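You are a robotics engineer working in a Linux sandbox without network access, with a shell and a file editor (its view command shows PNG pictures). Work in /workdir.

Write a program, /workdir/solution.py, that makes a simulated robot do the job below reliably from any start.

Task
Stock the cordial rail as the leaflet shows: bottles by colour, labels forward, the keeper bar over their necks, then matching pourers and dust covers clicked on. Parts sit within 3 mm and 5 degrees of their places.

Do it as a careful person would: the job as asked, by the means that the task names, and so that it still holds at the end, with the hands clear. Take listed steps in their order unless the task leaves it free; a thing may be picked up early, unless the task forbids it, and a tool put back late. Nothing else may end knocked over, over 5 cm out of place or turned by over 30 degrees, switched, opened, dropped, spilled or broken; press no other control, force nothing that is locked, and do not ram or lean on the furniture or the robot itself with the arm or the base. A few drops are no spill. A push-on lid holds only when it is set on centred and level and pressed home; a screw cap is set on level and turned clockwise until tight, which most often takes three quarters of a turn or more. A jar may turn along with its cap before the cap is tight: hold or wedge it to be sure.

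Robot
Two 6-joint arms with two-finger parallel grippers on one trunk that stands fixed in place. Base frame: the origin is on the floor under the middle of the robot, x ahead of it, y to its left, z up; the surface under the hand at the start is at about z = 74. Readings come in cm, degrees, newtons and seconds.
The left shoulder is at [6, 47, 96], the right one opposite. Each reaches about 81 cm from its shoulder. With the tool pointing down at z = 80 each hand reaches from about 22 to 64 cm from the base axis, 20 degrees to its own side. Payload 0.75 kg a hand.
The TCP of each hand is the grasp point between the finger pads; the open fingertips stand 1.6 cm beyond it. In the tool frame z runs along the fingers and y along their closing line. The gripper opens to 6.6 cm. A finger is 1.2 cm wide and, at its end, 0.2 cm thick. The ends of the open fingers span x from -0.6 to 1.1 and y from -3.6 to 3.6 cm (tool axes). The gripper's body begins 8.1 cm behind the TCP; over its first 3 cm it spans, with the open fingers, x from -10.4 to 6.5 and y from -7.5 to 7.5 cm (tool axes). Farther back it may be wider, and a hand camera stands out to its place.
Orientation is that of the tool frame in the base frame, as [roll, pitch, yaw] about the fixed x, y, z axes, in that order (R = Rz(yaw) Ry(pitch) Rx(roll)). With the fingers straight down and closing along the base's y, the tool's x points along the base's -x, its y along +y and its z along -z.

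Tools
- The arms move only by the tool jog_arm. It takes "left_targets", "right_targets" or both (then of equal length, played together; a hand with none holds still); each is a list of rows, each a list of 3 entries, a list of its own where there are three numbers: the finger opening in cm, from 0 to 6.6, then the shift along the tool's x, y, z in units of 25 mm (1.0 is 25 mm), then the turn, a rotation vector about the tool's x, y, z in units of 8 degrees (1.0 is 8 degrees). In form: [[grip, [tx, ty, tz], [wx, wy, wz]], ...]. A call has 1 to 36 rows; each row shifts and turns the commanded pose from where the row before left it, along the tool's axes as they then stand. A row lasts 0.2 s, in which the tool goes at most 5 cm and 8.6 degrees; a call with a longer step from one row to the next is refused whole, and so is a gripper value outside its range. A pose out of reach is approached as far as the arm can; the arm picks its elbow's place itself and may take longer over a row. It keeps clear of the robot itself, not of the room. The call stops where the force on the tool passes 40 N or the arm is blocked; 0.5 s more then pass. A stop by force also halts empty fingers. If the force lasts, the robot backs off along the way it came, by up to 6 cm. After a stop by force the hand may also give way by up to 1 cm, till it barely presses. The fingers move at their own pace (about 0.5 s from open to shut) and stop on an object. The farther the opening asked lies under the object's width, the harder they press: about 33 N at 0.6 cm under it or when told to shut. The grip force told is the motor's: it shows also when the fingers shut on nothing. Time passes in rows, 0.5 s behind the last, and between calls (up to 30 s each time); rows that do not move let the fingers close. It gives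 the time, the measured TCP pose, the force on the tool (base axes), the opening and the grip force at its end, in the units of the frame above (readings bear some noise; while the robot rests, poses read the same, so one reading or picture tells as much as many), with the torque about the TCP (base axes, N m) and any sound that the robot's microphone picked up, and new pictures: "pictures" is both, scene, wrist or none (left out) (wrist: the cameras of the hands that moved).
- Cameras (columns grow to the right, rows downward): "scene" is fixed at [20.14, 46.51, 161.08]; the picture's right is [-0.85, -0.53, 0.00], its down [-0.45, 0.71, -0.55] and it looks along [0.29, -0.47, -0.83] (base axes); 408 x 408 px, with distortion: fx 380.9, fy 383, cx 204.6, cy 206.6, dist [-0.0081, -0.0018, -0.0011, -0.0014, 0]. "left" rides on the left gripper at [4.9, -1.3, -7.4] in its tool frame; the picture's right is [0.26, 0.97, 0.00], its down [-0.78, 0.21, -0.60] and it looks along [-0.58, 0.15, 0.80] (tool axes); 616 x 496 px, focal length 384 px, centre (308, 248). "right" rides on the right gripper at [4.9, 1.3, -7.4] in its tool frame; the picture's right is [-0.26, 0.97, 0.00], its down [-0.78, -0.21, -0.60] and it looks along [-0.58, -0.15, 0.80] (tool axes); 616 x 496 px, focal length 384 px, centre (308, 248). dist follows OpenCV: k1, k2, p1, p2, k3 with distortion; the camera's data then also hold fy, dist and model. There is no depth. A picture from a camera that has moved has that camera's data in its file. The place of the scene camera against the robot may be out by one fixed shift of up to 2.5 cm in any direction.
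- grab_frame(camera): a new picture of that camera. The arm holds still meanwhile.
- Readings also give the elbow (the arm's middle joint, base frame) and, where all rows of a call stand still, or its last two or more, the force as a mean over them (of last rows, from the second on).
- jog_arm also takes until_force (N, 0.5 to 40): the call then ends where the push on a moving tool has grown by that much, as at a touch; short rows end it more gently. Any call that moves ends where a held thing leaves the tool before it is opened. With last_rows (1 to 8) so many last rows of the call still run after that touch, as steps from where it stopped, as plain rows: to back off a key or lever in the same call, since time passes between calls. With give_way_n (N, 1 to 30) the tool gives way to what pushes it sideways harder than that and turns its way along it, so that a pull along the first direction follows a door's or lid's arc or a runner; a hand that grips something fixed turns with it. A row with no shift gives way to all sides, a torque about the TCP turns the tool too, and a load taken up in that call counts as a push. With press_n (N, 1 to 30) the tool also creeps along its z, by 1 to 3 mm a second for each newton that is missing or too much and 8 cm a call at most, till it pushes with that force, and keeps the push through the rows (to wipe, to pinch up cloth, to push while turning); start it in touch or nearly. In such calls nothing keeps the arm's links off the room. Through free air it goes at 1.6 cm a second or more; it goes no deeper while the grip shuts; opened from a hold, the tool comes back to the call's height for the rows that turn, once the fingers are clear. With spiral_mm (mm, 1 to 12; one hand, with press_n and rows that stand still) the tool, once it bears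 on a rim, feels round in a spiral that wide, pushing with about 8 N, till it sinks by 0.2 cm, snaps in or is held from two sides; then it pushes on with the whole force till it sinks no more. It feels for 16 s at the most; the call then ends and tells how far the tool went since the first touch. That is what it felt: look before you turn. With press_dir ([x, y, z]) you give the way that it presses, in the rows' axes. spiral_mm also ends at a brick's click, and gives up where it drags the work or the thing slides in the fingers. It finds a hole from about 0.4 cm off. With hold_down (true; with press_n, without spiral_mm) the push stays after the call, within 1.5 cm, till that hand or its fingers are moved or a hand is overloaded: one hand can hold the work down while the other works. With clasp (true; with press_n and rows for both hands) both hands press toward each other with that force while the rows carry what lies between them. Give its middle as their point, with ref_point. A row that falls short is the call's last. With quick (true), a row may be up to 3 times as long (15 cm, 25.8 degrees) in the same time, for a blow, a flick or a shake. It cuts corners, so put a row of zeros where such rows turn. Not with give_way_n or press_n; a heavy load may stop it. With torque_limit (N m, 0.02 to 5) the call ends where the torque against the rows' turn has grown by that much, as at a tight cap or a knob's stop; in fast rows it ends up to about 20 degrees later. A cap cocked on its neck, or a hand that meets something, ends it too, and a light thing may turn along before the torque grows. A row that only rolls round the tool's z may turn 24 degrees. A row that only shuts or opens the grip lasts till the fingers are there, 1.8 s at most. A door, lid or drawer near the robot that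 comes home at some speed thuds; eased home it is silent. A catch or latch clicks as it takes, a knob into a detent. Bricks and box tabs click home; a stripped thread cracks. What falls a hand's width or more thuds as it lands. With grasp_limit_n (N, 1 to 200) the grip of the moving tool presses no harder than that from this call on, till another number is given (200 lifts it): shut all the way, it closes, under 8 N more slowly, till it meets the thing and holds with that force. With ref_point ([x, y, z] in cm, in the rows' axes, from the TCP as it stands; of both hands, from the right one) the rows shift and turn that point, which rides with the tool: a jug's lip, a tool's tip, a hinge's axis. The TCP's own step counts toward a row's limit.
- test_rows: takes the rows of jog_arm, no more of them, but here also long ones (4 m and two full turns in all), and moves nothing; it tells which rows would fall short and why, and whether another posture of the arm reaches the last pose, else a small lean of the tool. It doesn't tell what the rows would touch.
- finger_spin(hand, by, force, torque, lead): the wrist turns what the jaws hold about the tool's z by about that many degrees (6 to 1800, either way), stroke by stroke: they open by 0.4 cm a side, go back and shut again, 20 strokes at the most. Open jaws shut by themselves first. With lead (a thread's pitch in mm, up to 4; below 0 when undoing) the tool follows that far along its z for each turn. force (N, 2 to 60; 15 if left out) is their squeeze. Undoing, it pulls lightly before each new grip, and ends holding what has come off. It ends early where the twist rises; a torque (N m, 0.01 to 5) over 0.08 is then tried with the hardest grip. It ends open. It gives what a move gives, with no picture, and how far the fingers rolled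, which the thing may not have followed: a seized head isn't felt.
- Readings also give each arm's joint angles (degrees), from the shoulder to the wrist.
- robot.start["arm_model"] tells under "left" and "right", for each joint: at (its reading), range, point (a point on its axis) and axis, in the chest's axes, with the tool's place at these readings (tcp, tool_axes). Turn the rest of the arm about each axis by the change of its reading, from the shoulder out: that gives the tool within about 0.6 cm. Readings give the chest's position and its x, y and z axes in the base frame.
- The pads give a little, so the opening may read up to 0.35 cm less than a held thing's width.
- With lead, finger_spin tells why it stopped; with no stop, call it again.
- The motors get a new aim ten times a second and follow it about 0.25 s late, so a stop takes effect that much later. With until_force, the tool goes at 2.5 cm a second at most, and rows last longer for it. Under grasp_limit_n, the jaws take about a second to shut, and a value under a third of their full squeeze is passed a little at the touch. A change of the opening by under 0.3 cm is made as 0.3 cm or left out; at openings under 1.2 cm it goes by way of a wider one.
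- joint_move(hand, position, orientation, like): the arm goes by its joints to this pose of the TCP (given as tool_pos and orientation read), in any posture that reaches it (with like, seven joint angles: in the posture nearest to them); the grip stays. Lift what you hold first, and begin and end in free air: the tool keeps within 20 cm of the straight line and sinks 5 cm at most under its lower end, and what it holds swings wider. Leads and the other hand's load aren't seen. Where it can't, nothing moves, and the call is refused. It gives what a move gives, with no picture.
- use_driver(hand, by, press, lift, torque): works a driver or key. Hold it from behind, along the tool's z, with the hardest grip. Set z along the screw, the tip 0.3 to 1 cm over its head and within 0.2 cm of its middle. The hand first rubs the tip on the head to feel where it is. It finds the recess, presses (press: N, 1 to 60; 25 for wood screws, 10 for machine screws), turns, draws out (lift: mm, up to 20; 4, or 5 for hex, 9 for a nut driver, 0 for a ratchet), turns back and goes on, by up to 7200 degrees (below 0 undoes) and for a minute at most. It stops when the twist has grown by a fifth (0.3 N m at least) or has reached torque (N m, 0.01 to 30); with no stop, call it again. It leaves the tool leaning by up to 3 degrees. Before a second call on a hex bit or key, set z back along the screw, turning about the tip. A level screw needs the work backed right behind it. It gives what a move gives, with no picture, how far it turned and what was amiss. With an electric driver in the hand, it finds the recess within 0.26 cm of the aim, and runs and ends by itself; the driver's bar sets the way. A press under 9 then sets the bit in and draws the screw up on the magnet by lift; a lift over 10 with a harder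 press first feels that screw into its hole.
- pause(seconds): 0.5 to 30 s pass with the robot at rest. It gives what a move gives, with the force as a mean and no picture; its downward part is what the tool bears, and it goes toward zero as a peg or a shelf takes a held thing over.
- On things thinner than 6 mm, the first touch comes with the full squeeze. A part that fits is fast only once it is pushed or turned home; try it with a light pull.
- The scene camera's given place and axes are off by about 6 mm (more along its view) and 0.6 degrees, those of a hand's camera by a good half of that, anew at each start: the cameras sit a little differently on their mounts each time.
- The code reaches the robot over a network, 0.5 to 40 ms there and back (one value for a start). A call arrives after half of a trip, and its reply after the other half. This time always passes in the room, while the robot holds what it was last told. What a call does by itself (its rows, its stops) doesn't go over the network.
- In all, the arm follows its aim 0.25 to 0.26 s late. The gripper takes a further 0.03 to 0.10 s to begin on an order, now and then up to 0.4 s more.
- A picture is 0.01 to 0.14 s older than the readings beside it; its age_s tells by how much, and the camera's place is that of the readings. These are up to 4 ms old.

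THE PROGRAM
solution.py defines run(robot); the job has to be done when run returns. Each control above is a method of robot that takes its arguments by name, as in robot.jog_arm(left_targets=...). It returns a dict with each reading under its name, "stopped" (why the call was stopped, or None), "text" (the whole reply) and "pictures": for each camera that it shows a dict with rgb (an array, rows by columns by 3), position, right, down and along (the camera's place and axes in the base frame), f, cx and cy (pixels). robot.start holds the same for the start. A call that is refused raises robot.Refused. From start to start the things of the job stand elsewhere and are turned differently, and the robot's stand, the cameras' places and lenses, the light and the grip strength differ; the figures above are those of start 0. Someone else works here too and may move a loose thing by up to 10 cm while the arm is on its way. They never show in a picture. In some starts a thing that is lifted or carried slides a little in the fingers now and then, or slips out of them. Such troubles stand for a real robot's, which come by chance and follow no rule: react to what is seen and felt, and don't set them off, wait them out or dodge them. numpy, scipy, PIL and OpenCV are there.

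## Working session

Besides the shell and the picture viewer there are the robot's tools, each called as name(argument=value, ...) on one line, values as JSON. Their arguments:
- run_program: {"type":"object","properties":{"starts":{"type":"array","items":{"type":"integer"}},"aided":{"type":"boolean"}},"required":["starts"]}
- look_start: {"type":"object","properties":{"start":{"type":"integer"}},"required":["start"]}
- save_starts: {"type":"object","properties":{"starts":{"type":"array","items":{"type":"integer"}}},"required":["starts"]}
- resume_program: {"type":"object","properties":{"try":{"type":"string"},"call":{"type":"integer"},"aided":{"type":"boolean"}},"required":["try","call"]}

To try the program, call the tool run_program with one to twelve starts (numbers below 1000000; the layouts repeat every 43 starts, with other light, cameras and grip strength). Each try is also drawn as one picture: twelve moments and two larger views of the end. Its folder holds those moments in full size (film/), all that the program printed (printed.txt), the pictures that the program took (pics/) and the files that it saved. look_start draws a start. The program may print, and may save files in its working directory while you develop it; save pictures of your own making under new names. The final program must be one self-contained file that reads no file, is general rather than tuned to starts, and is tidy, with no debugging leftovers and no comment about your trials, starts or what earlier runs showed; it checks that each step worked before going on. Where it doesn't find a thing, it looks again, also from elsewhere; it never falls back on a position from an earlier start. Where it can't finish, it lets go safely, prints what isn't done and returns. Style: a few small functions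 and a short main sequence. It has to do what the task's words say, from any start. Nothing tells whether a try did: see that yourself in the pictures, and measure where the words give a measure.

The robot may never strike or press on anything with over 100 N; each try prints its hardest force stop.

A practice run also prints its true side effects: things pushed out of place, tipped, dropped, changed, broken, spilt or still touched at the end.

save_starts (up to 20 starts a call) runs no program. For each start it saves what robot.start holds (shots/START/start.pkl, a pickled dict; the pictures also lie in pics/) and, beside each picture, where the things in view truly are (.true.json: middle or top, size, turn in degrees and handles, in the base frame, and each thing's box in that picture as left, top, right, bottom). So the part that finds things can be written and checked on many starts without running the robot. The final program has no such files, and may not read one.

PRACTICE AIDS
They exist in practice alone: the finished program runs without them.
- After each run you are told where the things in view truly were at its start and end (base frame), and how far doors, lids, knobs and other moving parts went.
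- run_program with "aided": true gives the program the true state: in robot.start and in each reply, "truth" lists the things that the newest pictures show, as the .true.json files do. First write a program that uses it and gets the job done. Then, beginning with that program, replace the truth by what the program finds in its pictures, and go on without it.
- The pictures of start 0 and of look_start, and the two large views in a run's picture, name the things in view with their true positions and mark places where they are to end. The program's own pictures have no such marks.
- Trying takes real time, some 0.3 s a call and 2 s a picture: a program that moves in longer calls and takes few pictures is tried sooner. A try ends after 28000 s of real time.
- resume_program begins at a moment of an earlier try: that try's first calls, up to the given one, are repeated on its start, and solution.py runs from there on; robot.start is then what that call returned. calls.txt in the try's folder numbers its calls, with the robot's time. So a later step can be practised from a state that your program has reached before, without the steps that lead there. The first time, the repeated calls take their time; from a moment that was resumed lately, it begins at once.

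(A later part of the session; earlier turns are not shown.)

```bash
cd /workdir && cat sol/e_bench.py
```

```text
# ------------------------------------------------------------------ finding

LIMITS = [box([10, 130], [-130, 100], [60, TABLE]),    # table
          box([76, 130], [-130, 100], [60, 105]),      # leaflets
          box([10, 130], [-130, -42], [60, 82]),       # other work on the right
          box([-60, 130], [62.5, 100], [0, 200]),      # wall on the left
          box([-30, 15], [-70, 70], [0, 86]),          # the robot's stand
          *(post(7, 86, 101, *shoulder(side)[:2]) for side in (-1, 1))]
UNEXPLORED = box([10, 130], [-70, 70], [60, 91])
BOTTLE_REGION = grid(range(34, 60, 4), range(24, 58, 4), [83])
TILE, TILES = grid(range(-9, 10, 3), range(-9, 10, 3), [0]), grid([32, 48, 64], range(-32, 54, 17), [76])


class Bench:
    """The arms, the things, and the ways to find these."""

    def __init__(self, robot):
        self.robot = robot
        self.arms = self.left, self.right = Arm(robot, 'left'), Arm(robot, 'right')
        self.rail, self.board = Rail(), Board()
        self.bar, self.bottles = Bar(self.rail), [Bottle(colour, self.rail) for colour in SOCKETS]
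        self.pourers = [Pourer(bottle) for bottle in self.bottles]
        self.covers = [Cover(pourer) for pourer in self.pourers]
        self.things = [self.rail, self.board, self.bar] + self.bottles + self.pourers + self.covers

    def other(self, arm):
        return self.arms[arm is self.left]

    def solids(self, *but):
        return [solid for thing in self.things if thing not in but for solid in thing.solids()]

    def obstacles(self, arm):
        unexplored = [UNEXPLORED] * any(thing.TALL and thing.pose is None for thing in self.things)
        return LIMITS + self.solids(arm.load) + self.other(arm).solids() + unexplored

    def go(self, arm, q):
        arm.travel(q, self.obstacles(arm))

    def park(self, arm):
        home = tool_pose([36, -42 * arm.side, 108], 0, 10)
        if not arm.load and norm((home - arm.pose)[:3, 3]) > 4:
            self.go(arm, arm.joints_for(home))

    def looker(self, point):
        """The free arm that is nearest to a point, with its fingers out of its camera's way and the other arm out of its own."""
        arm = min(self.arms, key=lambda arm: (bool(arm.load), norm(point - shoulder(arm.side))))
        self.park(self.other(arm))
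        arm.open_wide(self.obstacles(arm))
        return arm

    def look(self, arm, q=None):
        if q is not None:
            self.go(arm, q)
        return View(arm, self.robot.grab_frame(camera=arm.name)['pictures'][arm.name]['rgb'], self.other(arm).solids())

    def viewpoints(self, arm, points, distances, slant=45, side=None, blockers=()):
        """Free joint angles from which the hand's camera sees the points, those that see most of them first.

        With side, a level direction, the camera stands as far to that side of them as it can.
        """
        q = look_poses(arm, points.mean(0), distances, slant)
        rays = (arm.pose_at(q) @ arm.mount)[:, :3, 3] - points.mean(0)
        facing = np.ones(len(q)) if side is None else rays @ side / norm(rays, axis=1)
        kept = np.flatnonzero(facing > .4)[:500]
        kept = kept[arm.room(q[kept], self.obstacles(arm), least=4.) > 3]
        q, fingers, others = q[kept], hand_solids(arm.width)[:2], self.other(arm).solids() + list(blockers)
        share = facing[kept] * [visible(tool @ arm.mount, points, [f.at(tool) for f in fingers] + others).mean()
                                for tool in arm.pose_at(q)]
        order = np.argsort(-share, kind='stable')
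        return q[order[share[order] > .7 * share.max(initial=0)]]

    def stations(self, arm, thing):
        """Places from which the hand's camera sees a thing, and the seat of a held one, from different sides."""
        points, blockers = apply(thing.pose, thing.outline), self.solids(thing, thing.base)
        if thing.carrier:
            points = np.vstack([points, apply(thing.base.pose @ thing.seat, rings([(5, 2.3), (8, 2.3)]))])
        for distances in np.array([[14, 26], [22, 36], [32, 50]]) + thing.size / 3:
            q = self.viewpoints(arm, points, distances, thing.SLANT if thing.carrier else 50, blockers=blockers)
            if len(q) > 5:
                rays = (arm.pose_at(q) @ arm.mount)[:, :3, 3] - points.mean(0)
                rays *= (np.linspace(1, .8, len(q)) / norm(rays, axis=1) ** 1.7)[:, None]
                ways = abs(q - arm.q).max(1)[:, None] + 2 * abs(q[:, None] - q).max(2)
                worth = abs(np.cross(rays[:, None], rays)[..., 2]) / (600 + ways)
                return list(q[list(np.unravel_index(worth.argmax(), worth.shape))])
        raise Failed(f'the {arm.name} camera has no free sight')

    def fit_rail(self, views, pose, spread, reach):
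        """Fits the rail to the views, together with all that sits in it; None if they do not show it."""
        rail = self.rail
        group = [thing for thing in self.things if thing is rail or thing.rides_on(rail)]
        parts = [(thing, inv(rail.pose) @ thing.pose, [solid for other in group if other is not thing
                                                       for solid in other.solids(inv(rail.pose))]) for thing in group]

        def edges(eye):
            rows = []
            for thing, M, others in parts:
                E = moved(M, thing.edges(apply(inv(M), eye[None])[0]))
                E = np.vstack([E, rail.fittings(eye)]) if thing is rail else E
                rows.append(E[unhidden(eye, E[:, :3], others)])
            return np.vstack(rows)
        fit = Fit(views, edges, pose, spread, reach, self.solids(*group))
        return fit if fit.count > 15 and fit.share > .45 else None

    def watch(self, arm, stations):
        """Views from the stations, each set right by the rail in it."""
        views = [self.look(arm, q) for q in stations]
        fits = [self.fit_rail([view], self.rail.pose, [.5, .5, 1, .4, .4, .3], 16) for view in views]
        if sum(fit.count for fit in fits if fit) < 40:
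            self.check_rail()
            raise Failed('the rail is not where it was')
        for view, fit in zip(views, fits):
            view.fix = self.rail.pose @ inv(fit.pose) if fit else view.fix
        return views

    def check_rail(self):
        """Looks from above whether the rail is still there, and finds it if not; tells whether it was there."""
        rail, old = self.rail, self.rail.pose
        arm = self.looker(old[:3, 3])
        for n in (1, 3, 4, 5):
            views = self.tour(arm, apply(old, rail.outline * [1, n, 1]), (30 + n, 40 + 2 * n), n, 30 + 5 * n, high=True)
            fit = views and best(self.fit_rail(views, M, rail.spread, 22) for M in [old] + (rail.guesses(views, self.board) if n > 1 else []))
            there = fit and abs(apply(fit.pose - old, rail.outline)).max() < .5
            if there or fit and n > 1:
                rail.put(old if there else levelled(fit.pose))
                return there
        raise Failed('the rail was not found')

    def best_fit(self, thing, views, guesses, spread, reach, frame=None, loose=False):
        """The best of the fits that start from the guesses, the first one if in doubt; None if none shows the thing.

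        A loose thing has to show its colour, too, and to lie clear of the others.
        """
        blockers = self.solids(thing)
        fits = [Fit(views, thing.edges, M, spread, reach, blockers, frame) for M in guesses]
        for fit in sorted(filter(thing.is_seen, fits), key=lambda fit: -fit.count * fit.share * (1 + .1 * (fit is fits[0]))):
            if not loose or not thing.base or thing.has_colour(fit.pose, views, blockers) and \
                    clearance(fit.pose[None], thing.points, self.solids(thing, thing.base, self.board), 1.)[0] > -.45:
                return fit

    def refit(self, thing, views, spread, reach=11, frame=None, others=()):
        """Corrects a thing's pose by the views, with other guesses to start from; tells whether they show it."""
        fit = self.best_fit(thing, views, [thing.pose, *others], spread, reach, frame)
        if fit:
            thing.put(fit.pose, thing.carrier)
        return fit is not None

    def settle(self, thing, views, guesses):
        """Finds a loose thing near one of the guesses; tells whether it did."""
        fit = self.best_fit(thing, views, guesses, thing.spread, thing.reach, loose=True)
        if fit:
            thing.put(fit.pose)
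            self.refit(thing, views, thing.spread, 7, others=thing.lookalikes(fit.pose)[1:])
        return fit is not None

    def spot(self, thing, views):
        """Finds a loose thing where it was, or anywhere in the views; tells whether it did."""
        return (thing.pose is not None and self.settle(thing, views, thing.lookalikes(thing.pose)) or
                self.settle(thing, views, thing.guesses(views, self.board)))

    def scan(self, views):
        """Brings up to date what is known of the loose things that are not found yet or should show in the views."""
        for thing in self.things[1:]:
            if not thing.carrier and (thing.pose is None or sum(
                    view.sees(apply(thing.pose, thing.outline), self.solids(thing, self.board)).mean() > .6 for view in views) > 1):
                self.spot(thing, views)

    def read_label(self, bottle, views):
        """Finds how a standing bottle is turned, from more views if these do not show an edge of its label well."""
        blockers = [solid.grown(.4) for solid in self.solids(bottle)]
        for side, end in product((-1, 1), bottle.LABEL_ENDS):
            if bottle.fit_label(views, blockers):
                return
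            arm, points = self.looker(shoulder(side)), apply(bottle.pose, 2.6 * end + np.outer([3.6, 5.2, 6.8], UP))
            views = views + [self.look(arm, q) for q in self.viewpoints(arm, points, (20, 32), 75, bottle.pose[:3, :3] @ end, blockers)[:1]]
        bottle.fit_label(views, blockers)

    def inspect(self, thing):
        """Looks closely at a loose thing, and forgets its pose if it is not there."""
        arm = self.looker(thing.pose[:3, 3])
        views = [self.look(arm, q) for q in self.stations(arm, thing)]
        old, found = thing.pose, self.spot(thing, views)
        self.scan(views)
        if not found:
            self.park(arm)
            thing.put(None)
        elif isinstance(thing, Bottle):
            self.read_label(thing, views)
        return found and norm((thing.pose - old)[:3, 3]) < 2

    def locate(self, thing):
        """Makes sure where a loose thing is, searching the table for it if need be."""
        tiles = sorted(TILES, key=lambda tile: norm(tile - thing.last))
        for tile in tiles[:4] + tiles * 2:
            if any(thing.pose is not None and self.inspect(thing) for _ in range(2)):
                return
            self.scan(self.tour(self.looker(tile), tile + TILE, (26, 36), 3, high=True))
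        raise Failed(f'the {thing.name} was not found')

    def sight(self, survey, view, mark):
        """Adds to the survey what a view shows of a landmark."""
        guesses = [mark.pose] * (mark.pose is not None) + mark.guesses([view], self.board)
        fit = best(self.best_fit(mark, [view], guesses, spread, 22) for spread in ([.5, .5, 3, 1.5, 1.5, .4], [3, 3, 3, 1.5, 1.5, 1.5]))
        if fit:
            mark.put(levelled(fit.pose) if mark.pose is None else mark.pose)
            survey.note(view, fit, mark)
            survey.solve()

    def calibrate(self, survey, arm, mark, n):
        """Sights a landmark from n sides, most of which have to agree on the arms' errors; gives the views."""
        self.park(self.other(arm))
        for _ in range(5):
            for view in self.tour(arm, mark.REGION, (34, 46), 1, 25) if mark.pose is None else []:
                self.sight(survey, view, mark)
        if mark.pose is None:
            raise Failed(f'the {mark.name} was not found')
        first, views = len(survey.sightings), []
        for q in varied(self.viewpoints(arm, apply(mark.pose, mark.outline), (24, 39), 55), arm.q, n):
            views.append(self.look(arm, q))
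            self.sight(survey, views[-1], mark)
        misses = survey.solve()
        if (misses[first:] < 40).sum() < 2 * n // 3 or np.median(misses) > 15:
            raise Failed(f'the sightings of the {mark.name} do not agree')
        return views

    def find_front(self, arm):
        """Turns the rail's pose round if its tags are on the other side."""
        rail, votes = self.rail, 0
        for sense in (1, -1) * 3:
            points = apply(rail.pose, grid(np.linspace(-11, 11, 8), [3.5 * sense], [1.7]))
            for q in self.viewpoints(arm, points, (22, 36), 60, sense * rail.pose[:3, 1])[:1]:
                votes += rail.front_votes(self.look(arm, q))
            if abs(votes) >= 3:
                rail.put(rail.pose @ turn(2, 180 * (votes < 0)))
                return
        raise Failed('the front of the rail was not found')

    def tour(self, arm, points, distances, n, slant=45, high=False):
        """Views of the points from n different places; high ones are clear of all that may stand on the table."""
        q = self.viewpoints(arm, points, distances, slant)
        return [self.look(arm, q) for q in varied(q[arm.room(q, [UNEXPLORED] * high) > 0], arm.q, n)]

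    def explore(self):
        """Learns the arms' errors and where the things are."""
        left, right = self.arms
        survey = Survey(self.arms, [self.rail, self.board])
        for thing in self.things:
            thing.put(None)
        for arm in self.arms:
            arm.set_errors(np.zeros(18))
        views = self.calibrate(survey, right, self.board, 9)
        for arm, n in ((left, 9), (right, 3), (left, 2)):
            self.calibrate(survey, arm, self.rail, n)
        for thing in [self.bar] + self.pourers + self.covers:
            self.spot(thing, views)
        self.find_front(left)
        views = self.tour(left, BOTTLE_REGION, (28, 38), 3)
        for bottle in self.bottles:
            self.spot(bottle, views)
        for bottle in self.bottles:
            if bottle.pose is None:
                self.locate(bottle)
```

```bash
cd /workdir && cat sol/c_things.py
```

```text
# ------------------------------------------------------------------- things

SOCKETS = dict(green=-9.3, red=-3.1, yellow=3.1, blue=9.3)
HUES = dict(green=[-.5, .7, -.2], red=[.7, -.7, 0], yellow=[0, .6, -.6], blue=[-.6, 0, .6])
CREAM = dict(green=[.4, 0, .6], red=[0, .5, .5], yellow=[0, 0, 1], blue=[.5, .5, 0])
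POSTS = 13.7


def grasp_table(pose, width, cost, fitting):
    """Grasps: the tool's pose in a thing's frame, the width between the pads, a cost, and one more for fitting it so.

    Planning fills in the openings before and after the grasp, and the thing's pose in its seat, in its base's frame.
    """
    return np.rec.fromarrays([pose, width, cost, fitting, 0 * cost, 0 * cost, 0 * pose], dtype=[
        ('pose', float, (4, 4)), ('width', float), ('cost', float), ('fitting', float),
        ('opening', float), ('release', float), ('seat', float, (4, 4))])


class Thing:
    """Something made of convex pieces. Its pose, None till it is found, follows its carrier: a hand or its base.

    It belongs at the pose seat in the frame of base. It goes down by HOVER and then into it by DEPTH, and is in under HOME.
    There it may be turned and shifted by about PLAY, and sits right if it is within TOLERANCE.
    """
    level, spread, reach, SLANT, SWING, HOVER, TALL = True, [.2, .2, 3, .5, .5, .05], 22, 68, 0, 1.5, False

    def __init__(self, name, pieces, base=None, seat=None):
        self.name, self.local, self.carrier, self.tried = name, None, None, []
        self.last = np.array([46, 38 if self.TALL else -22, TABLE])
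        self.base, self.seat = base, seat
        self.shape, self.points = [hull(piece) for piece in pieces], np.vstack(pieces)
        self.size = np.ptp(self.points, axis=0).max()
        self.outline = self.points[np.linspace(0, len(self.points) - 1, 20).astype(int)]

    @property
    def pose(self):
        return self.carrier.pose @ self.local if self.carrier else self.local

    def put(self, pose, carrier=None):
        self.last = self.last if self.pose is None else self.pose[:3, 3]
        self.local, self.carrier = inv(carrier.pose) @ pose if carrier else pose, carrier

    @property
    def miss(self):
        """How far it is turned and shifted from its seat."""
        return untwist(inv(self.base.pose @ self.seat) @ self.pose)

    def rides_on(self, thing):
        return self.carrier is thing or isinstance(self.carrier, Thing) and self.carrier.rides_on(thing)

    def solids(self, frame=np.eye(4)):
        pose = self.pose
        return [] if pose is None else [solid.at(frame @ pose) for solid in self.shape]

    def is_seen(self, fit):
        return fit.count * fit.share > 13 and fit.share > (.47 if self.carrier else .55) if self.base else fit.count > 50 and fit.share > .72

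    def lookalikes(self, pose):
        """Poses that are easily taken for each other."""
        return [pose]

    def has_colour(self, pose, views, blockers):
        return True


def slab_edges(eye, x, y, low, high, weights):
    """The silhouette of a block with half sizes x and y, seen from above."""
    rows = []
    for s in (-1, 1):
        a, b = (low if s * eye[1] > y else high), (low if s * eye[0] > x else high)
        rows += [line([-x, s * y, a], [x, s * y, a], [0, s, 0], weights, int(4 * x)),
                 line([s * x, -y, b], [s * x, y, b], [s, 0, 0], weights, int(4 * y))]
    return rows


class Rail(Thing):
    """Its front, with the coloured tags, is on its -y side."""
    TALL, REGION = True, grid(range(32, 70, 4), range(-14, 32, 4), [77])

    def __init__(self):
        posts = [rings([(.65, z) for z in np.arange(3, 13, 1.4)] + [(.4, 14.25)], x, n=6) for x in (-POSTS, POSTS)]
        super().__init__('rail', [grid([-14.9, 14.9], [-3.6, 3.6], [0, 3])] + posts)
        self.outline = grid(np.linspace(-15, 15, 9), [-3.4, 3.4], [3])

    def edges(self, eye):
        rows = []
        for x in SOCKETS.values():
            for z, other in ((3, .9), (.9, 3)):
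                rim = circle([x, 0, z], 2.5, 1, -DARK, 40)
                behind = rim[:, :3] + (eye - rim[:, :3]) * (other - z) / (eye[2] - z)
                rows.append(rim[norm(behind[:, :2] - [x, 0], axis=1) < 2.25])
        E = np.vstack(slab_edges(eye, 14.8, 3.4, 3, 3, DARK))
        return np.vstack(rows + [E[((eye - E[:, :3]) * E[:, 6:9]).sum(1) < -1]])

    def fittings(self, eye):
        """The outlines of its posts and, if they face the eye, of its tags."""
        rows = [moved(shift(x), turned([(.6, 3), (.6, 12.8)], eye - [x, 0, 0], ANY, 1, .6)) for x in (-POSTS, POSTS)]
        for colour, x in SOCKETS.items() if -eye[1] - 3.4 > .25 * norm(eye) else []:
            rows += [line([x + 2.75 * s, -3.42, 1.3], [x + 2.75 * s, -3.42, 2.6], [s, 0, 0], HUES[colour], 5) for s in (-1, 1)]
            rows += [line([x - 2.5, -3.42, z], [x + 2.5, -3.42, z], [0, 0, z - 2], HUES[colour], 6) for z in (1.12, 2.78)]
        return np.vstack(rows)

    def guesses(self, views, board):
        def template(x, y):
            block = (abs(x) < 14.8) & (abs(y) < 3.4)
            sockets = np.hypot(abs(abs(x) - 6.2) - 3.1, y) < 2.5
            return 2. * (block & ~sockets) - (~block & (abs(x) < 17) & (abs(y) < 6))
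        greys = [view.ground(view.image.max(2), 3) for view in views]
        dark = np.nansum([np.clip((.6 - grey / np.nanpercentile(grey, 70)) * 5, -1, 1) for grey in greys], 0)
        M = best_place(dark, template, range(0, 180, 3))
        return [M if self.pose is None or M[:3, 0] @ self.pose[:3, 0] > 0 else M @ turn(2, 180)]

    def front_votes(self, view):
        """Positive where the view shows the tags on the front or none on the back, negative the other way round."""
        votes = 0
        for sense, M in ((1, self.pose), (-1, self.pose @ turn(2, 180))):
            eye = (inv(M) @ view.camera)[:3, 3]
            for colour, x in SOCKETS.items():
                tag = apply(M, grid(x + np.linspace(-2, 2, 9), [-3.45], [1.2, 1.7, 2.2]))
                if -eye[1] - 3.4 > .25 * norm(eye) and view.sees(tag).all():
                    votes += sense * (2 if view.has(colour, tag).mean() > .2 else -1)
        return votes


class Board(Thing):
    """The board for the pourers (in a strip), the covers (on pegs) and the bar (on its +y side)."""
    HOLDERS, BAR, REGION = (-9, -3, 3, 9), shift(0, 6.5, 2), grid(range(28, 70, 4), range(-32, 0, 4), [75])

    def __init__(self):
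        pegs = [rings([(.3, .8), (.3, 1.4), (.3, 2)], x, -6.2, n=6) for x in self.HOLDERS]
        rests = [grid([x - .5, x + .5], [4.1, 8.9], [.8, 2.3]) for x in (-6.2, 6.2)]
        super().__init__('board', [grid([-15, 15], [-9, 9], [0, .8]), grid([-12, 12], [-1.6, 1.6], [.8, 2.8])] + pegs + rests)
        self.outline = grid(np.linspace(-18, 18, 7), [-10, -3, 3, 9], [1])

    def edges(self, eye):
        """The plate's outline; till it is known which way round it lies, with that of the bar."""
        E = np.vstack(slab_edges(eye, 15, 9, 0, .8, WARM))
        bar = Bar.edges(eye - self.BAR[:3, 3]) + np.r_[self.BAR[:3, 3], np.zeros(6), -WARM]
        return np.vstack([E[E[:, 1] < 4], bar[:len(bar) * (self.pose is None)]])

    def guesses(self, views, board):
        def template(x, y):
            plate = (abs(x) < 15) & (abs(y) < 9)
            return 2. * (plate & (y < 4.6)) - (~plate & (abs(x) < 18) & (abs(y) < 12))
        wood = np.nansum([2 * view.ground(view.shades['wood'], .8) - 1 for view in views], 0)
        middles = (0, 180) if self.pose is None else [untwist(self.pose)[2]]
        poses = [best_place(wood, template, middle + np.arange(-90, 90, 4)) for middle in middles]
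        return [M @ shift(y=y) for M in poses for y in (-1.4, -.7, 0, .7, 1.4)]

    def height_at(self, x, y):
        """The height of what a loose part lies on at these places."""
        if self.pose is None:
            return TABLE + 0 * x
        P = apply(inv(self.pose), np.c_[x, y, 0 * x])
        return TABLE + .8 * ((abs(P[:, 0]) < 15) & (abs(P[:, 1]) < 9))


class Bar(Thing):
    DEPTH, HOME, WEIGHT, CLICKS, SLANT, SWING = 2.1, -.15, 1., False, 45, 4
    PLAY, TOLERANCE = [1.5, 1.5, 1, .3, .3, .4], [4, .9, 2, .35, .35, .25]
    HOLES = [(x, 1.25) for x in SOCKETS.values()] + [(-POSTS, .48), (POSTS, .48)]

    def __init__(self, rail):
        super().__init__('keeper bar', [grid(np.linspace(-14.7, 14.7, 21), [-1.9, 0, 1.9], [0, .5])], rail, shift(z=12.8))

    @staticmethod
    def edges(eye):
        z = .5 * (eye[2] > 0)
        E = np.vstack([circle([x, 0, z], r, -1, ANY, int(28 * r)) for x, r in Bar.HOLES])
        return np.vstack([E[((eye - E[:, :3]) * E[:, 6:9]).sum(1) < 0]] + slab_edges(eye, 14.7, 1.9, .5 - z, z, ANY))

    def guesses(self, views, board):
        return [board.pose @ board.BAR]

    def twins(self, n):
        return turn(2, 180 * rng.integers(2, size=n))

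    def grasps(self, n):
        """Across its edges from above, or by its faces from the side."""
        x, lean, depth, flat = rng.uniform(-8, 8, n), rng.uniform(-70, 70, n), rng.choice([.6, .6, 1, 1.4], n), rng.random(n) < .4
        edges = shift(x, 0, .25) @ turn(1, 180 - lean) @ self.twins(n) @ shift(-.3, 0, -depth)
        x = np.where(flat, 6.2 * rng.integers(-1, 2, n), x)
        faces = self.twins(n) @ shift(x, -.7, .25) @ turn(2, lean * .8) @ turn(0, -90) @ self.twins(n) @ shift(-.3)
        cost = (x / 6) ** 2 + (lean / 50) ** 2 + np.where(flat, 1.5, 5 * (depth - .6))
        return grasp_table(np.where(flat[:, None, None], faces, edges), np.where(flat, .5, 3.8), cost, cost)


class Turned(Thing):
    """A coloured thing that is round about its z axis, which starts at its foot.

    RESTS lists the ways it may rest: its tilt and the height of its coloured middle.
    HOLDER is the y and z of its foot in the board's holders.
    """
    spread, reach = [8, 8, .1, .5, .5, .5], 7

    def __init__(self, name, colour, profiles, painted, base, seat):
        super().__init__(f'{colour} {name}', [rings(profile) for profile in profiles], base, seat)
        self.colour, self.painted = colour, np.array(painted, float)

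    def twins(self, n):
        """Random turns that leave it looking the same."""
        return turn(2, rng.uniform(0, 360, n))

    @staticmethod
    def across(height, lean, depth):
        """Tool poses all round it that close across its axis; at lean 0 the fingers come from its top."""
        n = len(height)
        return (shift(z=height) @ turn(2, rng.uniform(0, 360, n)) @ turn(1, 180 - lean) @
                turn(2, 180 * rng.integers(2, size=n)) @ shift(-.3, 0, -depth))

    def paint(self):
        """The shades that show on it, each with points inside of it."""
        return [(self.colour, self.painted)]

    def has_colour(self, pose, views, blockers):
        points = apply(pose, self.painted)
        shown = np.concatenate([view.has(self.colour, points[view.sees(points, blockers)]) for view in views])
        return shown.sum() > max(.45 * len(shown), 3)

    def guesses(self, views, board):
        """Of many ways to rest where the pictures have its colour, some that fill that colour best."""
        poses = np.concatenate([self.resting(view, board, 12000 // len(views)) for view in views])
        score = np.zeros(len(poses))
        for shade, points in self.paint():
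            points = apply(poses, points)
            for view in views:
                seen = view.sees(points.reshape(-1, 3)).reshape(points.shape[:2])
                score += (seen * (view.has(shade, points) - .6 * (shade == self.colour))).sum(1)
        ends, chosen = apply(poses, self.points[[0, -1]] * UP), []
        while len(chosen) < 10 and len(poses) and score.max() > 0:
            best = score.argmax()
            chosen.append(poses[best])
            score[norm(ends - ends[best], axis=2).max(1) < 1.3] = 0
        return chosen + [board.pose @ shift(x, *self.HOLDER) for x in board.HOLDERS if self.HOLDER and board.pose is not None]

    def resting(self, view, board, n):
        """Random poses, standing or lying, whose coloured middle shows near that colour in a view."""
        pixels = np.argwhere(view.shades[self.colour])[:, ::-1]
        n = min(n, 10 * len(pixels))
        rays = np.c_[(pixels[rng.integers(max(len(pixels), 1), size=n)] - CENTRE) / FOCAL, np.ones(n)] @ view.camera[:3, :3].T
        tilt, height = np.array(self.RESTS)[rng.integers(len(self.RESTS), size=n)].T
        eye, z = view.camera[:3, 3], TABLE + height
        for _ in range(2):
            x, y, _ = (eye + rays * ((z - eye[2]) / rays[:, 2])[:, None]).T
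            z = board.height_at(x, y) + height
        poses = shift(x, y, z) @ turn(2, rng.uniform(0, 360, n)) @ turn(1, tilt) @ shift(z=-self.painted[:, 2].mean())
        return poses[(rays[:, 2] < 0) & (x > 20) & (x < 75) & (y > -44) & (y < 70)]


class Bottle(Turned):
    """Its label is on its -y side; LABEL_ENDS are the directions from its axis to the label's two upright edges."""
    HOVER, DEPTH, HOME, WEIGHT, CLICKS, TALL = 3, 2.1, .4, 3., False, True
    PLAY, TOLERANCE = [1, 1, .1, .3, .3, .3], [3, 3, 2.7, .6, .6, .5]
    spread, reach, RESTS, HOLDER = [.3, .3, .1, .5, .5, .1], 16, [(0, 9.7)], None
    LABEL_ENDS = np.array([[-.866, -.5, 0], [.866, -.5, 0]])

    def __init__(self, colour, rail):
        body, neck = [(2.4, 0), (2.4, 3), (2.4, 6), (2.4, 9.4), (2, 10.6), (1, 11.8)], [(1, 11.8), (1, 14)]
        liquid = rings([(0.1, 9.4), (1.2, 9.4), (1.9, 9.4), (1.9, 7.5)])
        super().__init__('bottle', colour, [body, neck], liquid, rail, shift(SOCKETS[colour], 0, .9))

    def is_seen(self, fit):
        return fit.count > 30 and fit.share > (.4 if self.carrier else .44)

    @staticmethod
    def faces(points, eye):
        """Which points on its side face an eye."""
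        return ((eye - points) * points)[:, :2].sum(1) > .5 * norm(points[:, :2], axis=1) * norm(eye - points, axis=1)

    def edges(self, eye):
        """The cordial's outline, or the label's where that covers it; its top from the side, the lip from above or near."""
        E, slope = turned([(2.3, .58), (2.3, 9.6)], eye, HUES[self.colour], pitch=.3), (eye[2] - 9.6) / norm(eye[:2])
        E[(E[:, 1] < -1.1) & (abs(E[:, 2] - 6) < 2.7)] *= np.r_[2.45 / 2.3, 2.45 / 2.3, np.ones(7), ANY]
        label = np.vstack([circle([0, 0, z], 2.45, 1, CREAM[self.colour], 36) for z in (3.3, 7.1)])
        label[:, 6:9] = np.outer(label[:, 2] - 5, UP)
        lip = [turned([(1, 13.77), (.9, 14)], eye, DARK), circle([0, 0, 14], .75, -1, DARK, 30)]
        return np.vstack([E[(E[:, 2] < 9.59) | (slope < .6)], label[self.faces(label[:, :3], eye) & (label[:, 1] < -1.3)]] +
                         lip * bool(slope > .8 or norm(eye - 14 * UP) < 15))

    def labelled(self, eye):
        """Its outline with the label's upright edges."""
        E = np.vstack([line(2.45 * end + 3.4 * UP, 2.45 * end + 7 * UP, [0, 1, 0] - end[1] * end, CREAM[self.colour], 20)
                       for end in self.LABEL_ENDS])
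        return np.vstack([self.edges(eye), E[self.faces(E[:, :3], eye)]])

    def face_label(self, views, blockers):
        """Turns its pose so that the label lies about where the views have it."""
        ring, angles, cream = rings([(2.45, z) for z in (3.7, 5.2, 6.7)], n=90), np.arange(0, 360, 4), 0
        points = apply(self.pose, ring)
        for view in views:
            seen = view.sees(points, blockers) & self.faces(ring, (inv(self.pose) @ view.camera)[:3, 3])
            cream += seen * (2. * view.has('cream', points) - 1)
        label = apply(turn(2, -angles), ring)[..., 1] < 2.45 * self.LABEL_ENDS[0, 1]
        self.put(self.pose @ turn(2, angles[(label @ cream + 5 * (angles == 0)).argmax()]), self.carrier)

    def fit_label(self, views, blockers):
        """Turns its pose by the label's edges, in each view on its own; tells whether they show these well."""
        self.face_label(views, blockers)
        fits = [Fit([view], self.labelled, self.pose, [.3, .3, 8, .3, .3, .2], 7, blockers) for view in views]
        angles, weights = np.array([(untwist(inv(self.pose) @ fit.pose)[2], fit.doubt[2] ** -2) for fit in fits]).T
        if weights.max() > 2:
            self.put(self.pose @ turn(2, np.average(angles, weights=weights ** 2)), self.carrier)
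        return weights[weights > 2].sum() > 5

    def twins(self, n):
        return shift(np.zeros(n))

    def grasps(self, n):
        lean = rng.uniform(0, 70, n)
        cost = (lean / 45) ** 2
        return grasp_table(self.across(np.full(n, 13.05), lean, np.interp(lean, [0, 60], [.55, .3])), np.full(n, 2.), cost, cost)


class Pourer(Turned):
    level, DEPTH, HOME, WEIGHT, CLICKS = False, 1.7, .7, .1, True
    PLUG, COLLAR, SPOUT = [(.52, 0), (.68, .3), (.68, 1.7)], [(1.36, 1.7), (1.36, 2.78), (1.25, 2.9)], [(.34, 2.9), (.23, 6.3)]
    RESTS, HOLDER = [(64, 1.47), (80, 1.45), (92, 1.37), (92, 1.37), (108, 1.45), (120, 1.6)], (0, 1.1)

    def __init__(self, bottle):
        painted = rings([(1.1, 1.95), (1.1, 2.65)], n=7)
        super().__init__('pourer', bottle.colour, [self.PLUG, self.COLLAR, self.SPOUT], painted, bottle, shift(z=12.3))

    def grasps(self, n):
        """By the collar; to lift it, also by the plug or the spout."""
        piece, lean, depth = rng.choice(3, n, p=[.25, .5, .25]), rng.uniform(0, 150, n), rng.uniform(.3, 1.15, n)
        height = np.choose(piece, [rng.uniform(.4, .9, n), rng.uniform(2.2, 2.55, n), rng.uniform(4, 5.6, n)])
        width = np.choose(piece, [1.36, 2.72, .68 - .065 * (height - 2.9)])
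        cost = np.choose(piece, [.5, 0, .7]) + (depth - .3) ** 2
        return grasp_table(self.across(height, lean, depth), width, cost, np.where(piece == 1, (lean / 70) ** 2, np.inf))

    def paint(self):
        return [(self.colour, self.painted), ('dark', rings([(.3, .3), (.4, .8)], n=3))]

    def edges(self, eye):
        plug, collar, spout = turned(self.PLUG, eye, DARK, 16), turned(self.COLLAR, eye, HUES[self.colour]), turned(self.SPOUT, eye, ANY, 8, .3)
        ends = np.vstack([plug[plug[:, 2] < 1.69], spout[spout[:, 2] > 2.91]])
        return np.vstack([collar[~self.shape[0].hides(collar[:, :3], eye)], ends[~self.shape[1].hides(ends[:, :3], eye)]])


class Cover(Turned):
    level, DEPTH, HOME, WEIGHT, CLICKS = False, 3.4, 1.2, 0., True
    PROFILE = [(.78, 0), (.62, 3.5), (.44, 4.15)]
    RESTS, HOLDER = [(0, 2.3), (93, .68), (93, .68), (93, .68), (93, .68), (80, 1.1), (105, 1.1)], (-6.2, .8)

    def __init__(self, pourer):
        painted = rings([(.45, z) for z in (.4, 1.4, 2.4, 3.4)] + [(.15, 3.9)], n=4)
        super().__init__('dust cover', pourer.colour, [self.PROFILE], painted, pourer, shift(z=2.9))

    def edges(self, eye):
        return turned(self.PROFILE, eye, HUES[self.colour], 20)

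    def lookalikes(self, pose):
        return [pose, pose @ shift(z=4.15) @ turn(1, 180)]

    def grasps(self, n):
        """Across it; to lift it, also from end to end."""
        height, lean, depth = rng.uniform(.6, 3.4, n), rng.uniform(0, 150, n), rng.uniform(.3, 1.2, n)
        lowest, ends = np.maximum(height - .6 - (1.66 - depth) * abs(np.cos(np.radians(lean))), 0), rng.random(n) < .1
        lengthwise = shift(z=2.075) @ self.twins(n) @ turn(0, rng.choice([-90, 90], n)) @ shift(-.3, 0, -depth)
        cost = np.where(ends, 4, .2 * (height - 2) ** 2) + (depth - .3) ** 2
        return grasp_table(np.where(ends[:, None, None], lengthwise, self.across(height, lean, depth)),
                           np.where(ends, 4.15, 1.56 - .09 * lowest), cost, np.where(ends, np.inf, (lean / 70) ** 2))
```

```bash
cd /workdir && cat sol/b_see.py; cat dev/trace.py dev/t_full.py dev/mk.sh dev/st.py dev/lg.sh dev/sub.py
```

```text
# ------------------------------------------------------------- edge fitting
# An outline is an array with a row for each point: place, tangent, outward direction, and the
# weights on red, green and blue that are greater inside the edge than outside (all 0: any step).

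FOCAL, CENTRE, SIZE = 384., np.array([308., 248.]), np.array([616, 496])
DARK, ANY, WARM = np.full(3, -1 / 3), np.zeros(3), np.array([.6, 0, -.6])
SHADES = dict(red=(-20, 14, .36), yellow=(41, 66, .58), green=(75, 150, .33), blue=(200, 260, .28), wood=(18, 66, .25))
CELL = .5
GROUND = grid(np.arange(22, 78, CELL), np.arange(-50, 50, CELL), [TABLE]).reshape(112, 200, 3)


def outline(places, tangents, outward, weights):
    return np.hstack(np.broadcast_arrays(places, tangents, outward, weights))


def line(a, b, outward, weights, n):
    a, b = np.array(a, float), np.array(b, float)
    return outline(a + np.outer((np.arange(n) + .5) / n, b - a), (b - a) / norm(b - a), outward, weights)


def circle(centre, radius, sense, weights, n):
    a = (np.arange(n) + .5) * 2 * np.pi / n
    out = np.c_[np.cos(a), np.sin(a), 0 * a]
    return outline(centre + radius * out, np.cross(UP, out), sense * out, weights)


def turned(profile, eye, weights, n=40, pitch=.15):
    """The silhouette of a convex turned body; its profile runs from the bottom rim to the top rim."""
    P = np.array([(0, profile[0][1]), *profile, (0, profile[-1][1])], float)
    normals = np.diff(P, axis=0)[:, ::-1] * [1, -1]
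    normals /= norm(normals, axis=1)[:, None]
    across, bearing, rows = np.hypot(*eye[:2]), np.arctan2(eye[1], eye[0]), []
    for (r, z), below, above in zip(P[1:-1], normals, normals[1:]):
        rim = circle([0, 0, z], r, 1, weights, n)
        faces = [np.c_[f[0] * rim[:, 6:8], np.full(n, f[1])] for f in (below, above)]
        shown = [(f * (eye - rim[:, :3])).sum(1) > 0 for f in faces]
        rim[:, 6:9] = faces[0] + faces[1]
        rows.append(rim[shown[0] != shown[1]])
    for (r0, z0), (r1, z1), f in zip(P[1:-2], P[2:-1], normals[1:]):
        c = (r0 - f[1] / f[0] * (eye[2] - z0)) / (across + 1e-9)
        for a in bearing + np.array([-1, 1]) * np.arccos(c) if abs(c) < 1 else []:
            out = np.array([np.cos(a), np.sin(a), 0])
            rows.append(line(r0 * out + z0 * UP, r1 * out + z1 * UP, out, weights, int(abs(z1 - z0) / pitch) + 1))
    return np.vstack(rows)


def moved(M, E):
    return np.c_[apply(M, E[:, :3]), E[:, 3:6] @ M[:3, :3].T, E[:, 6:9] @ M[:3, :3].T, E[:, 9:]]


def project(M, points):
    P = apply(M, points)
    return P[..., :2] / np.maximum(P[..., 2:], 1e-3) * FOCAL + CENTRE


def sample(image, u):
    """The image at the points u, with NaN outside of it."""
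    return np.stack([map_coordinates(image[..., c], [u[..., 1], u[..., 0]], order=1, cval=np.nan)
                     for c in range(image.shape[2])], -1)


def find_steps(image, u, normals, weights, reach):
    """How far along each normal the best fitting step in the image lies, and whether there is one."""
    s = np.arange(-reach - 1, reach + 1.01, .5)
    values = sample(image, u[:, None] + normals[:, None] * s[:, None])
    steps, s, i = values[:, :-2] - values[:, 2:], s[1:-1], np.arange(len(u))
    g = np.where(weights.any(1)[:, None], (steps * weights[:, None]).sum(2), norm(steps, axis=2) / 1.7)
    g = np.nan_to_num(g, nan=-1)
    k = np.clip(np.argmax(np.minimum(g, 20 + g / 4) * (1 - .5 * abs(s) / (reach + 1)), 1), 2, len(s) - 3)
    around = np.arange(-2, 3)
    w = np.clip(g[i[:, None], k[:, None] + around] - .3 * g[i, k][:, None], 0, None)
    d = s[k] + .5 * (w @ around) / (w.sum(1) + 1e-9)
    return d, (g[i, k] > 4) & (abs(d) < reach)


def shades(image):
    """For each shade where the picture has it, once its colour cast is taken out."""
    top, low = image.max(2), image.min(2)
    greys = np.vstack([image[(top > 90) & (top < 250) & (low > .75 * top)], np.ones(3)])
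    grey = np.median(greys, 0).astype(np.float32)
    hue, purity, value = cv2.split(cv2.cvtColor(image * (grey.mean() / grey), cv2.COLOR_RGB2HSV))
    masks = {name: ((hue - a) % 360 < b - a) & (purity > least) & (value > 35) for name, (a, b, least) in SHADES.items()}
    masks['dark'] = (value < .45 * grey.mean()) & (purity < .4)
    masks['cream'] = (purity < np.where(abs(hue - 230) < 50, .1, .22)) & ~masks['dark']
    return {name: cv2.morphologyEx(mask.astype(np.uint8), cv2.MORPH_CLOSE, np.ones((7, 7))) for name, mask in masks.items()}


class View:
    """A picture of a hand's camera, with the arm's state and the solids that block the sight in it."""

    def __init__(self, arm, rgb, blockers=()):
        self.arm, self.q, self.fix = arm, arm.q, np.eye(4)
        self.image = cv2.GaussianBlur(rgb.astype(np.float32), (0, 0), .6)
        self.shades = shades(self.image)
        self.fingers, self.blockers = hand_solids(arm.width - .1)[:2], list(blockers)

    @property
    def tool(self):
        return self.fix @ self.arm.pose_at(self.q)

    @property
    def camera(self):
        return self.tool @ self.arm.mount

    def sees(self, points, blockers=()):
        tool = self.tool
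        return visible(tool @ self.arm.mount, points, [f.at(tool) for f in self.fingers] + self.blockers + list(blockers))

    def has(self, shade, points):
        u = np.clip(project(inv(self.camera), points).round(), 0, SIZE - 1).astype(int)
        return self.shades[shade][u[..., 1], u[..., 0]]

    def ground(self, image, z):
        """An image of this view laid onto a level plane, on the cells of GROUND; NaN where it is not seen."""
        points = GROUND.reshape(-1, 3) + z * UP
        values = sample(image[..., None].astype(np.float32), project(inv(self.camera), points))[:, 0]
        return np.where(self.sees(points), values, np.nan).reshape(GROUND.shape[:2])


def visible(camera, points, solids):
    """Which points a camera has in its picture, with none of the solids before them."""
    seen = (abs(project(inv(camera), points) - CENTRE) < SIZE / 2 - 4).all(1)
    seen[seen] = unhidden(camera[:3, 3], points[seen], solids)
    return seen


def unhidden(eye, points, solids):
    seen = np.ones(len(points), bool)
    if len(points):
        middle = points.mean(0)
        ray, radius = middle - eye, norm(points - middle, axis=1).max()
        for solid in solids:
            t = np.clip((solid.centre - eye) @ ray / (ray @ ray), 0, 1)
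            if norm(eye + t * ray - solid.centre) < solid.radius + radius:
                seen[seen] = ~solid.hides(points[seen], eye)
    return seen


class Fit:
    """Moves a pose till the outline that edges(eye) gives lies on the steps in the views.

    spread tells how far the pose may be off, as a turn and a shift along the axes of frame (else its own).
    """

    def __init__(self, views, edges, pose, spread, reach=16, blockers=(), frame=None):
        self.pose, self.bias = pose, 0.
        F = np.eye(4) if frame is None else inv(pose) @ frame
        A = jacobian(lambda v: np.r_[untwist(inv(F) @ twist(v) @ F), v[6]], np.zeros(7))[1]
        prior = A.T @ np.diag(np.r_[spread, .3] ** -2.) @ A
        for r in [r for r in (40, 30, 22, 16, 11, 7, 5, 3, 2, 2) if r <= reach]:
            found = [self.match(view, edges, r, blockers) for view in views]
            for _ in range(3):
                J, miss, ok = (np.concatenate(a) for a in zip(*[self.linearise(*f) for f in found]))
                w = ok / (1 + (4 * miss / r) ** 2) ** 2 / (r / 3) ** 2
                H = J.T @ (J * w[:, None])
                step = np.linalg.solve(H + prior, J.T @ (w * miss) + prior @ np.r_[untwist(inv(pose) @ self.pose), self.bias])
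                self.pose, self.bias = self.pose @ twist(-step), self.bias - step[6]
        self.count = int((ok & (abs(miss) < 1.2)).sum())
        self.share = self.count / max(len(ok), 1)
        self.doubt = np.sqrt(np.diag(inv(H + prior)))
        self.information = H[:6, :6] - np.outer(H[6, :6], H[6, :6]) / (H[6, 6] + prior[6, 6])

    def match(self, view, edges, reach, blockers):
        to_camera = inv(view.camera)
        M = to_camera @ self.pose
        E = edges(inv(M)[:3, 3])
        E = E[view.sees(apply(self.pose, E[:, :3]), blockers)]
        u = project(M, E[:, :3])
        along, out = (project(M, E[:, :3] + .01 * E[:, k:k + 3]) - u for k in (3, 6))
        n = along[:, ::-1] * [1, -1]
        n *= (np.sign((n * out).sum(1)) / (norm(n, axis=1) + 1e-12))[:, None]
        d, ok = find_steps(view.image, u, n, E[:, 9:], reach)
        return to_camera, E[:, :3], u + n * d[:, None], n, ok

    def linearise(self, to_camera, X, targets, n, ok):
        M = to_camera @ self.pose
        P = apply(M, X)
        g = (np.c_[n, -(n * P[:, :2]).sum(1) / P[:, 2]] * FOCAL / P[:, 2:]) @ M[:3, :3]
        miss = ((project(M, X) - targets) * n).sum(1) + self.bias
        return np.c_[np.radians(np.cross(X, g)), g, np.ones(len(X))], miss, ok


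def best(fits):
    """The best of the fits that are not None, if any."""
    return max(filter(None, fits), key=lambda fit: fit.count * fit.share, default=None)


def best_place(evidence, template, yaws):
    """The level pose at which template(x, y) agrees best with the evidence on the cells of GROUND."""
    r = np.arange(-20, 20.01, CELL)
    x, y = np.meshgrid(r, r, indexing='ij')
    places = []
    for yaw in yaws:
        c, s = np.cos(np.radians(yaw)), np.sin(np.radians(yaw))
        kernel = template(c * x + s * y, c * y - s * x).astype(np.float32)
        score = cv2.filter2D(np.nan_to_num(evidence).astype(np.float32), -1, kernel, borderType=cv2.BORDER_CONSTANT)
        places.append((score.max(), *GROUND.reshape(-1, 3)[score.argmax()], yaw))
    _, x, y, z, yaw = max(places)
    return shift(x, y, z) @ turn(2, yaw)
_best=_Bench.best_fit
def best_fit(s,thing,views,guesses,spread,reach,frame=None,loose=False):
    p=thing.pose;f=_best(s,thing,views,guesses,spread,reach,frame,loose)
    if TAG[0]!='explore' and (not loose or f and (p is None or norm((f.pose-p)[:3,3])>.5)):
        if f is None:
            g=Fit(views,thing.edges,guesses[0],spread,reach,s.solids(thing),frame);note('  fit',thing.name,'NONE',g.count,round(g.share,2),'pic',len(PICS)-1)
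        else: note('  fit',thing.name,f.count,round(f.share,2),*(('turn',untwist(f.pose@inv(p))[:3],'move',(f.pose-p)[:3,3]) if p is not None else ('NEW',f.pose[:3,3])),'pic',len(PICS)-1)
    return f
_Bench.best_fit=best_fit
def seatinfo(s):
    t=s.load
    return '' if not t or t.base.pose is None or norm(t.miss[3:])>6 else f'seat {untwist(t.pose@inv(t.base.pose@t.seat))[:3]} {(t.pose-t.base.pose@t.seat)[:3,3]}'
def traced(name):
    f=getattr(Arm,name)
    def g(s,*a,**k):
        n=len(CALLS);p=s.pose;r=f(s,*a,**k)
        note('    ',s.name,name,len(CALLS)-n,'moved',(s.pose-p)[:3,3],'F',s.force.round(),'w',s.width,'miss',untwist(s.pose@inv(s.goal))[:3],(s.pose-s.goal)[:3,3],seatinfo(s));return r
    setattr(Arm,name,g)
for n in('line_up','slide','sink','press','grip','wiggle'): traced(n)
_fit_rail=_Bench.fit_rail
def fit_rail(s,views,pose,spread,reach):
    f=_fit_rail(s,views,pose,spread,reach);note('  anchor',*((f.count,round(f.share,2),untwist(inv(pose)@f.pose)) if f else ('NONE',)),'cam',views[0].camera[:3,3]);return f
_Bench.fit_rail=fit_rail
def desc(pose,G):
    M=pose@G;return f'tilt {np.degrees(np.arccos(-M[2,2])):.0f} cam {"over" if M[2,0]>0 else "under"} at {G[:3,3]}'
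_route=Planner.route
def route(s):
    c=time.process_time();r=_route(s);t=s.thing
    note('ROUTE',t.name,round(r.cost,1),r.arm.name,'w',round(r.grasp.width,2),round(r.grasp.opening,2),round(r.grasp.release,2),desc(t.pose,r.grasp.pose),'->',desc(t.base.pose@r.take.seat,r.take.pose)+' PASSED' if r.take is not None else desc(t.base.pose@r.grasp.seat,r.grasp.pose) if r.cost<DETOUR else 'DETOUR','cpu',round(time.process_time()-c,1));return r
Planner.route=route
import functools
def staged(f,snapped=False):
    @functools.wraps(f)
    def g(*a,**k):
        b=STATE['b'];old=TAG[0];TAG[0]=f.__name__
        t=next((x for x in a if isinstance(x,Thing)),None) or next((x.load for x in b.arms if x.load),None)
        try: r=f(*a,**k)
        except Failed as e:
            note('FAIL',f.__name__,e);raise
        finally: TAG[0]=old
        note('DONE',f.__name__,show(t) if t else '',*(['miss',t.miss] if f.__name__=='check_seat' else []),'t',round(time.time()-STATE['t0']))
        if f.__name__=='explore':
            for t in b.things: note('  ',show(t))
        if snapped: snap(f.__name__)
        return r
    return g
for n in('pick','hand_over','put_down','carry','aim','insert','fasten','release','check_seat','recover'): globals()[n]=staged(globals()[n],n in('pick','hand_over','aim','check_seat','recover','fasten'))
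_Bench.explore=Bench.explore=staged(_Bench.explore,True)
_Bench.locate=staged(_Bench.locate)
_run=run
_cal=_Bench.calibrate
def calibrate(s,survey,arm,mark,n):
    k=len(survey.sightings)
    try: return _cal(s,survey,arm,mark,n)
    finally:
        if survey.sightings: note('CAL',arm.name,mark.name,survey.solve()[k:].round(),show(mark))
_Bench.calibrate=calibrate
_label=_Bench.read_label
def read_label(s,t,views):
    n=len(PICS);_label(s,t,views);x=tr(t);r=tr(s.rail)
    note('LABEL',t.name,'extra',len(PICS)-n,'err',x and r and round(wrap(untwist(t.pose)[2]-x[1]-wrap(2*(untwist(s.rail.pose)[2]-r[1]))/2),1))
_Bench.read_label=read_label
def main(robot):
    _run(robot)
    for t in STATE['b'].things: note('END',show(t))
#!/bin/bash
cd /workdir; cat sol/[a-y]_*.py dev/log.py "$@" dev/wrap.py > solution.py; python3 -m py_compile solution.py
exec(open('/workdir/dev/ov.py').read().split("if __name__")[0])
import time
def state(run,call):
    """bench as it was at the snapshot at or before this call, arms read at that call"""
    p=glob.glob(f'/workdir/runs/{run}')[0];d=pickle.load(open(p+'/log.pkl','rb'));b=Bench(Rob)
    n=max(k for k in(int(os.path.basename(f)[5:-4]) for f in glob.glob(p+'/snap_*.pkl')) if k<=call)
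    s=pickle.load(open(f'{p}/snap_{n}.pkl','rb'));N={t.name:t for t in b.things+list(b.arms)};N[None]=None
    rep=next(c[2] for c in d['calls'][call-1::-1] if 'left_tool_pos' in c[2])
    for k,(l,c) in s['things'].items(): N[k].local,N[k].carrier=l,N[c]
    for a,(e,o,pl,aim,l),m in zip(b.arms,s['arms'],s['more']): a.set_errors(e);a.read(rep);a.opening,a.load=o,N[l];a.rest(pl);a.hold=m[0]
    for k,m in s['seats'].items(): N[k].seat=m
    b.N=N;b.truth=s['truth'];return b
#!/bin/bash
# lg.sh run from to [v]: log lines between two call numbers
awk -v a=$2 -v b=$3 -F'[][]' '/^\[/{n=$2} n>=a&&n<=b' /workdir/runs/$1/out.txt | grep -v 'SNAP\|^seat:\|DONE recover\|DONE release' | if [ "$4" = v ]; then cat; elif [ "$4" = q ]; then grep -v '^\[[0-9]*\]   '; else grep -v '^\[[0-9]*\]      ' | awk '!(/ fit /&&/move \[ ?-?0\.(0[0-9]?)? +-?0\.(0[0-9]?)? +-?0\.(0[0-9]?)? *\]/)'; fi | sed 's/  */ /g; s/\[ /[/g; s/ \]/]/g' | cut -c1-${W:-190}
def sub(path, old, new, count=1):
    path='/workdir/sol/'+path
    s=open(path).read()
    assert old in s, (path, old[:70])
    open(path,'w').write(s.replace(old,new,count))
def between(path, a, b, new):
    path='/workdir/sol/'+path
    s=open(path).read()
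    i=s.index(a);j=s.index(b,i) if b else len(s)
    open(path,'w').write(s[:i]+new+s[j:])
```

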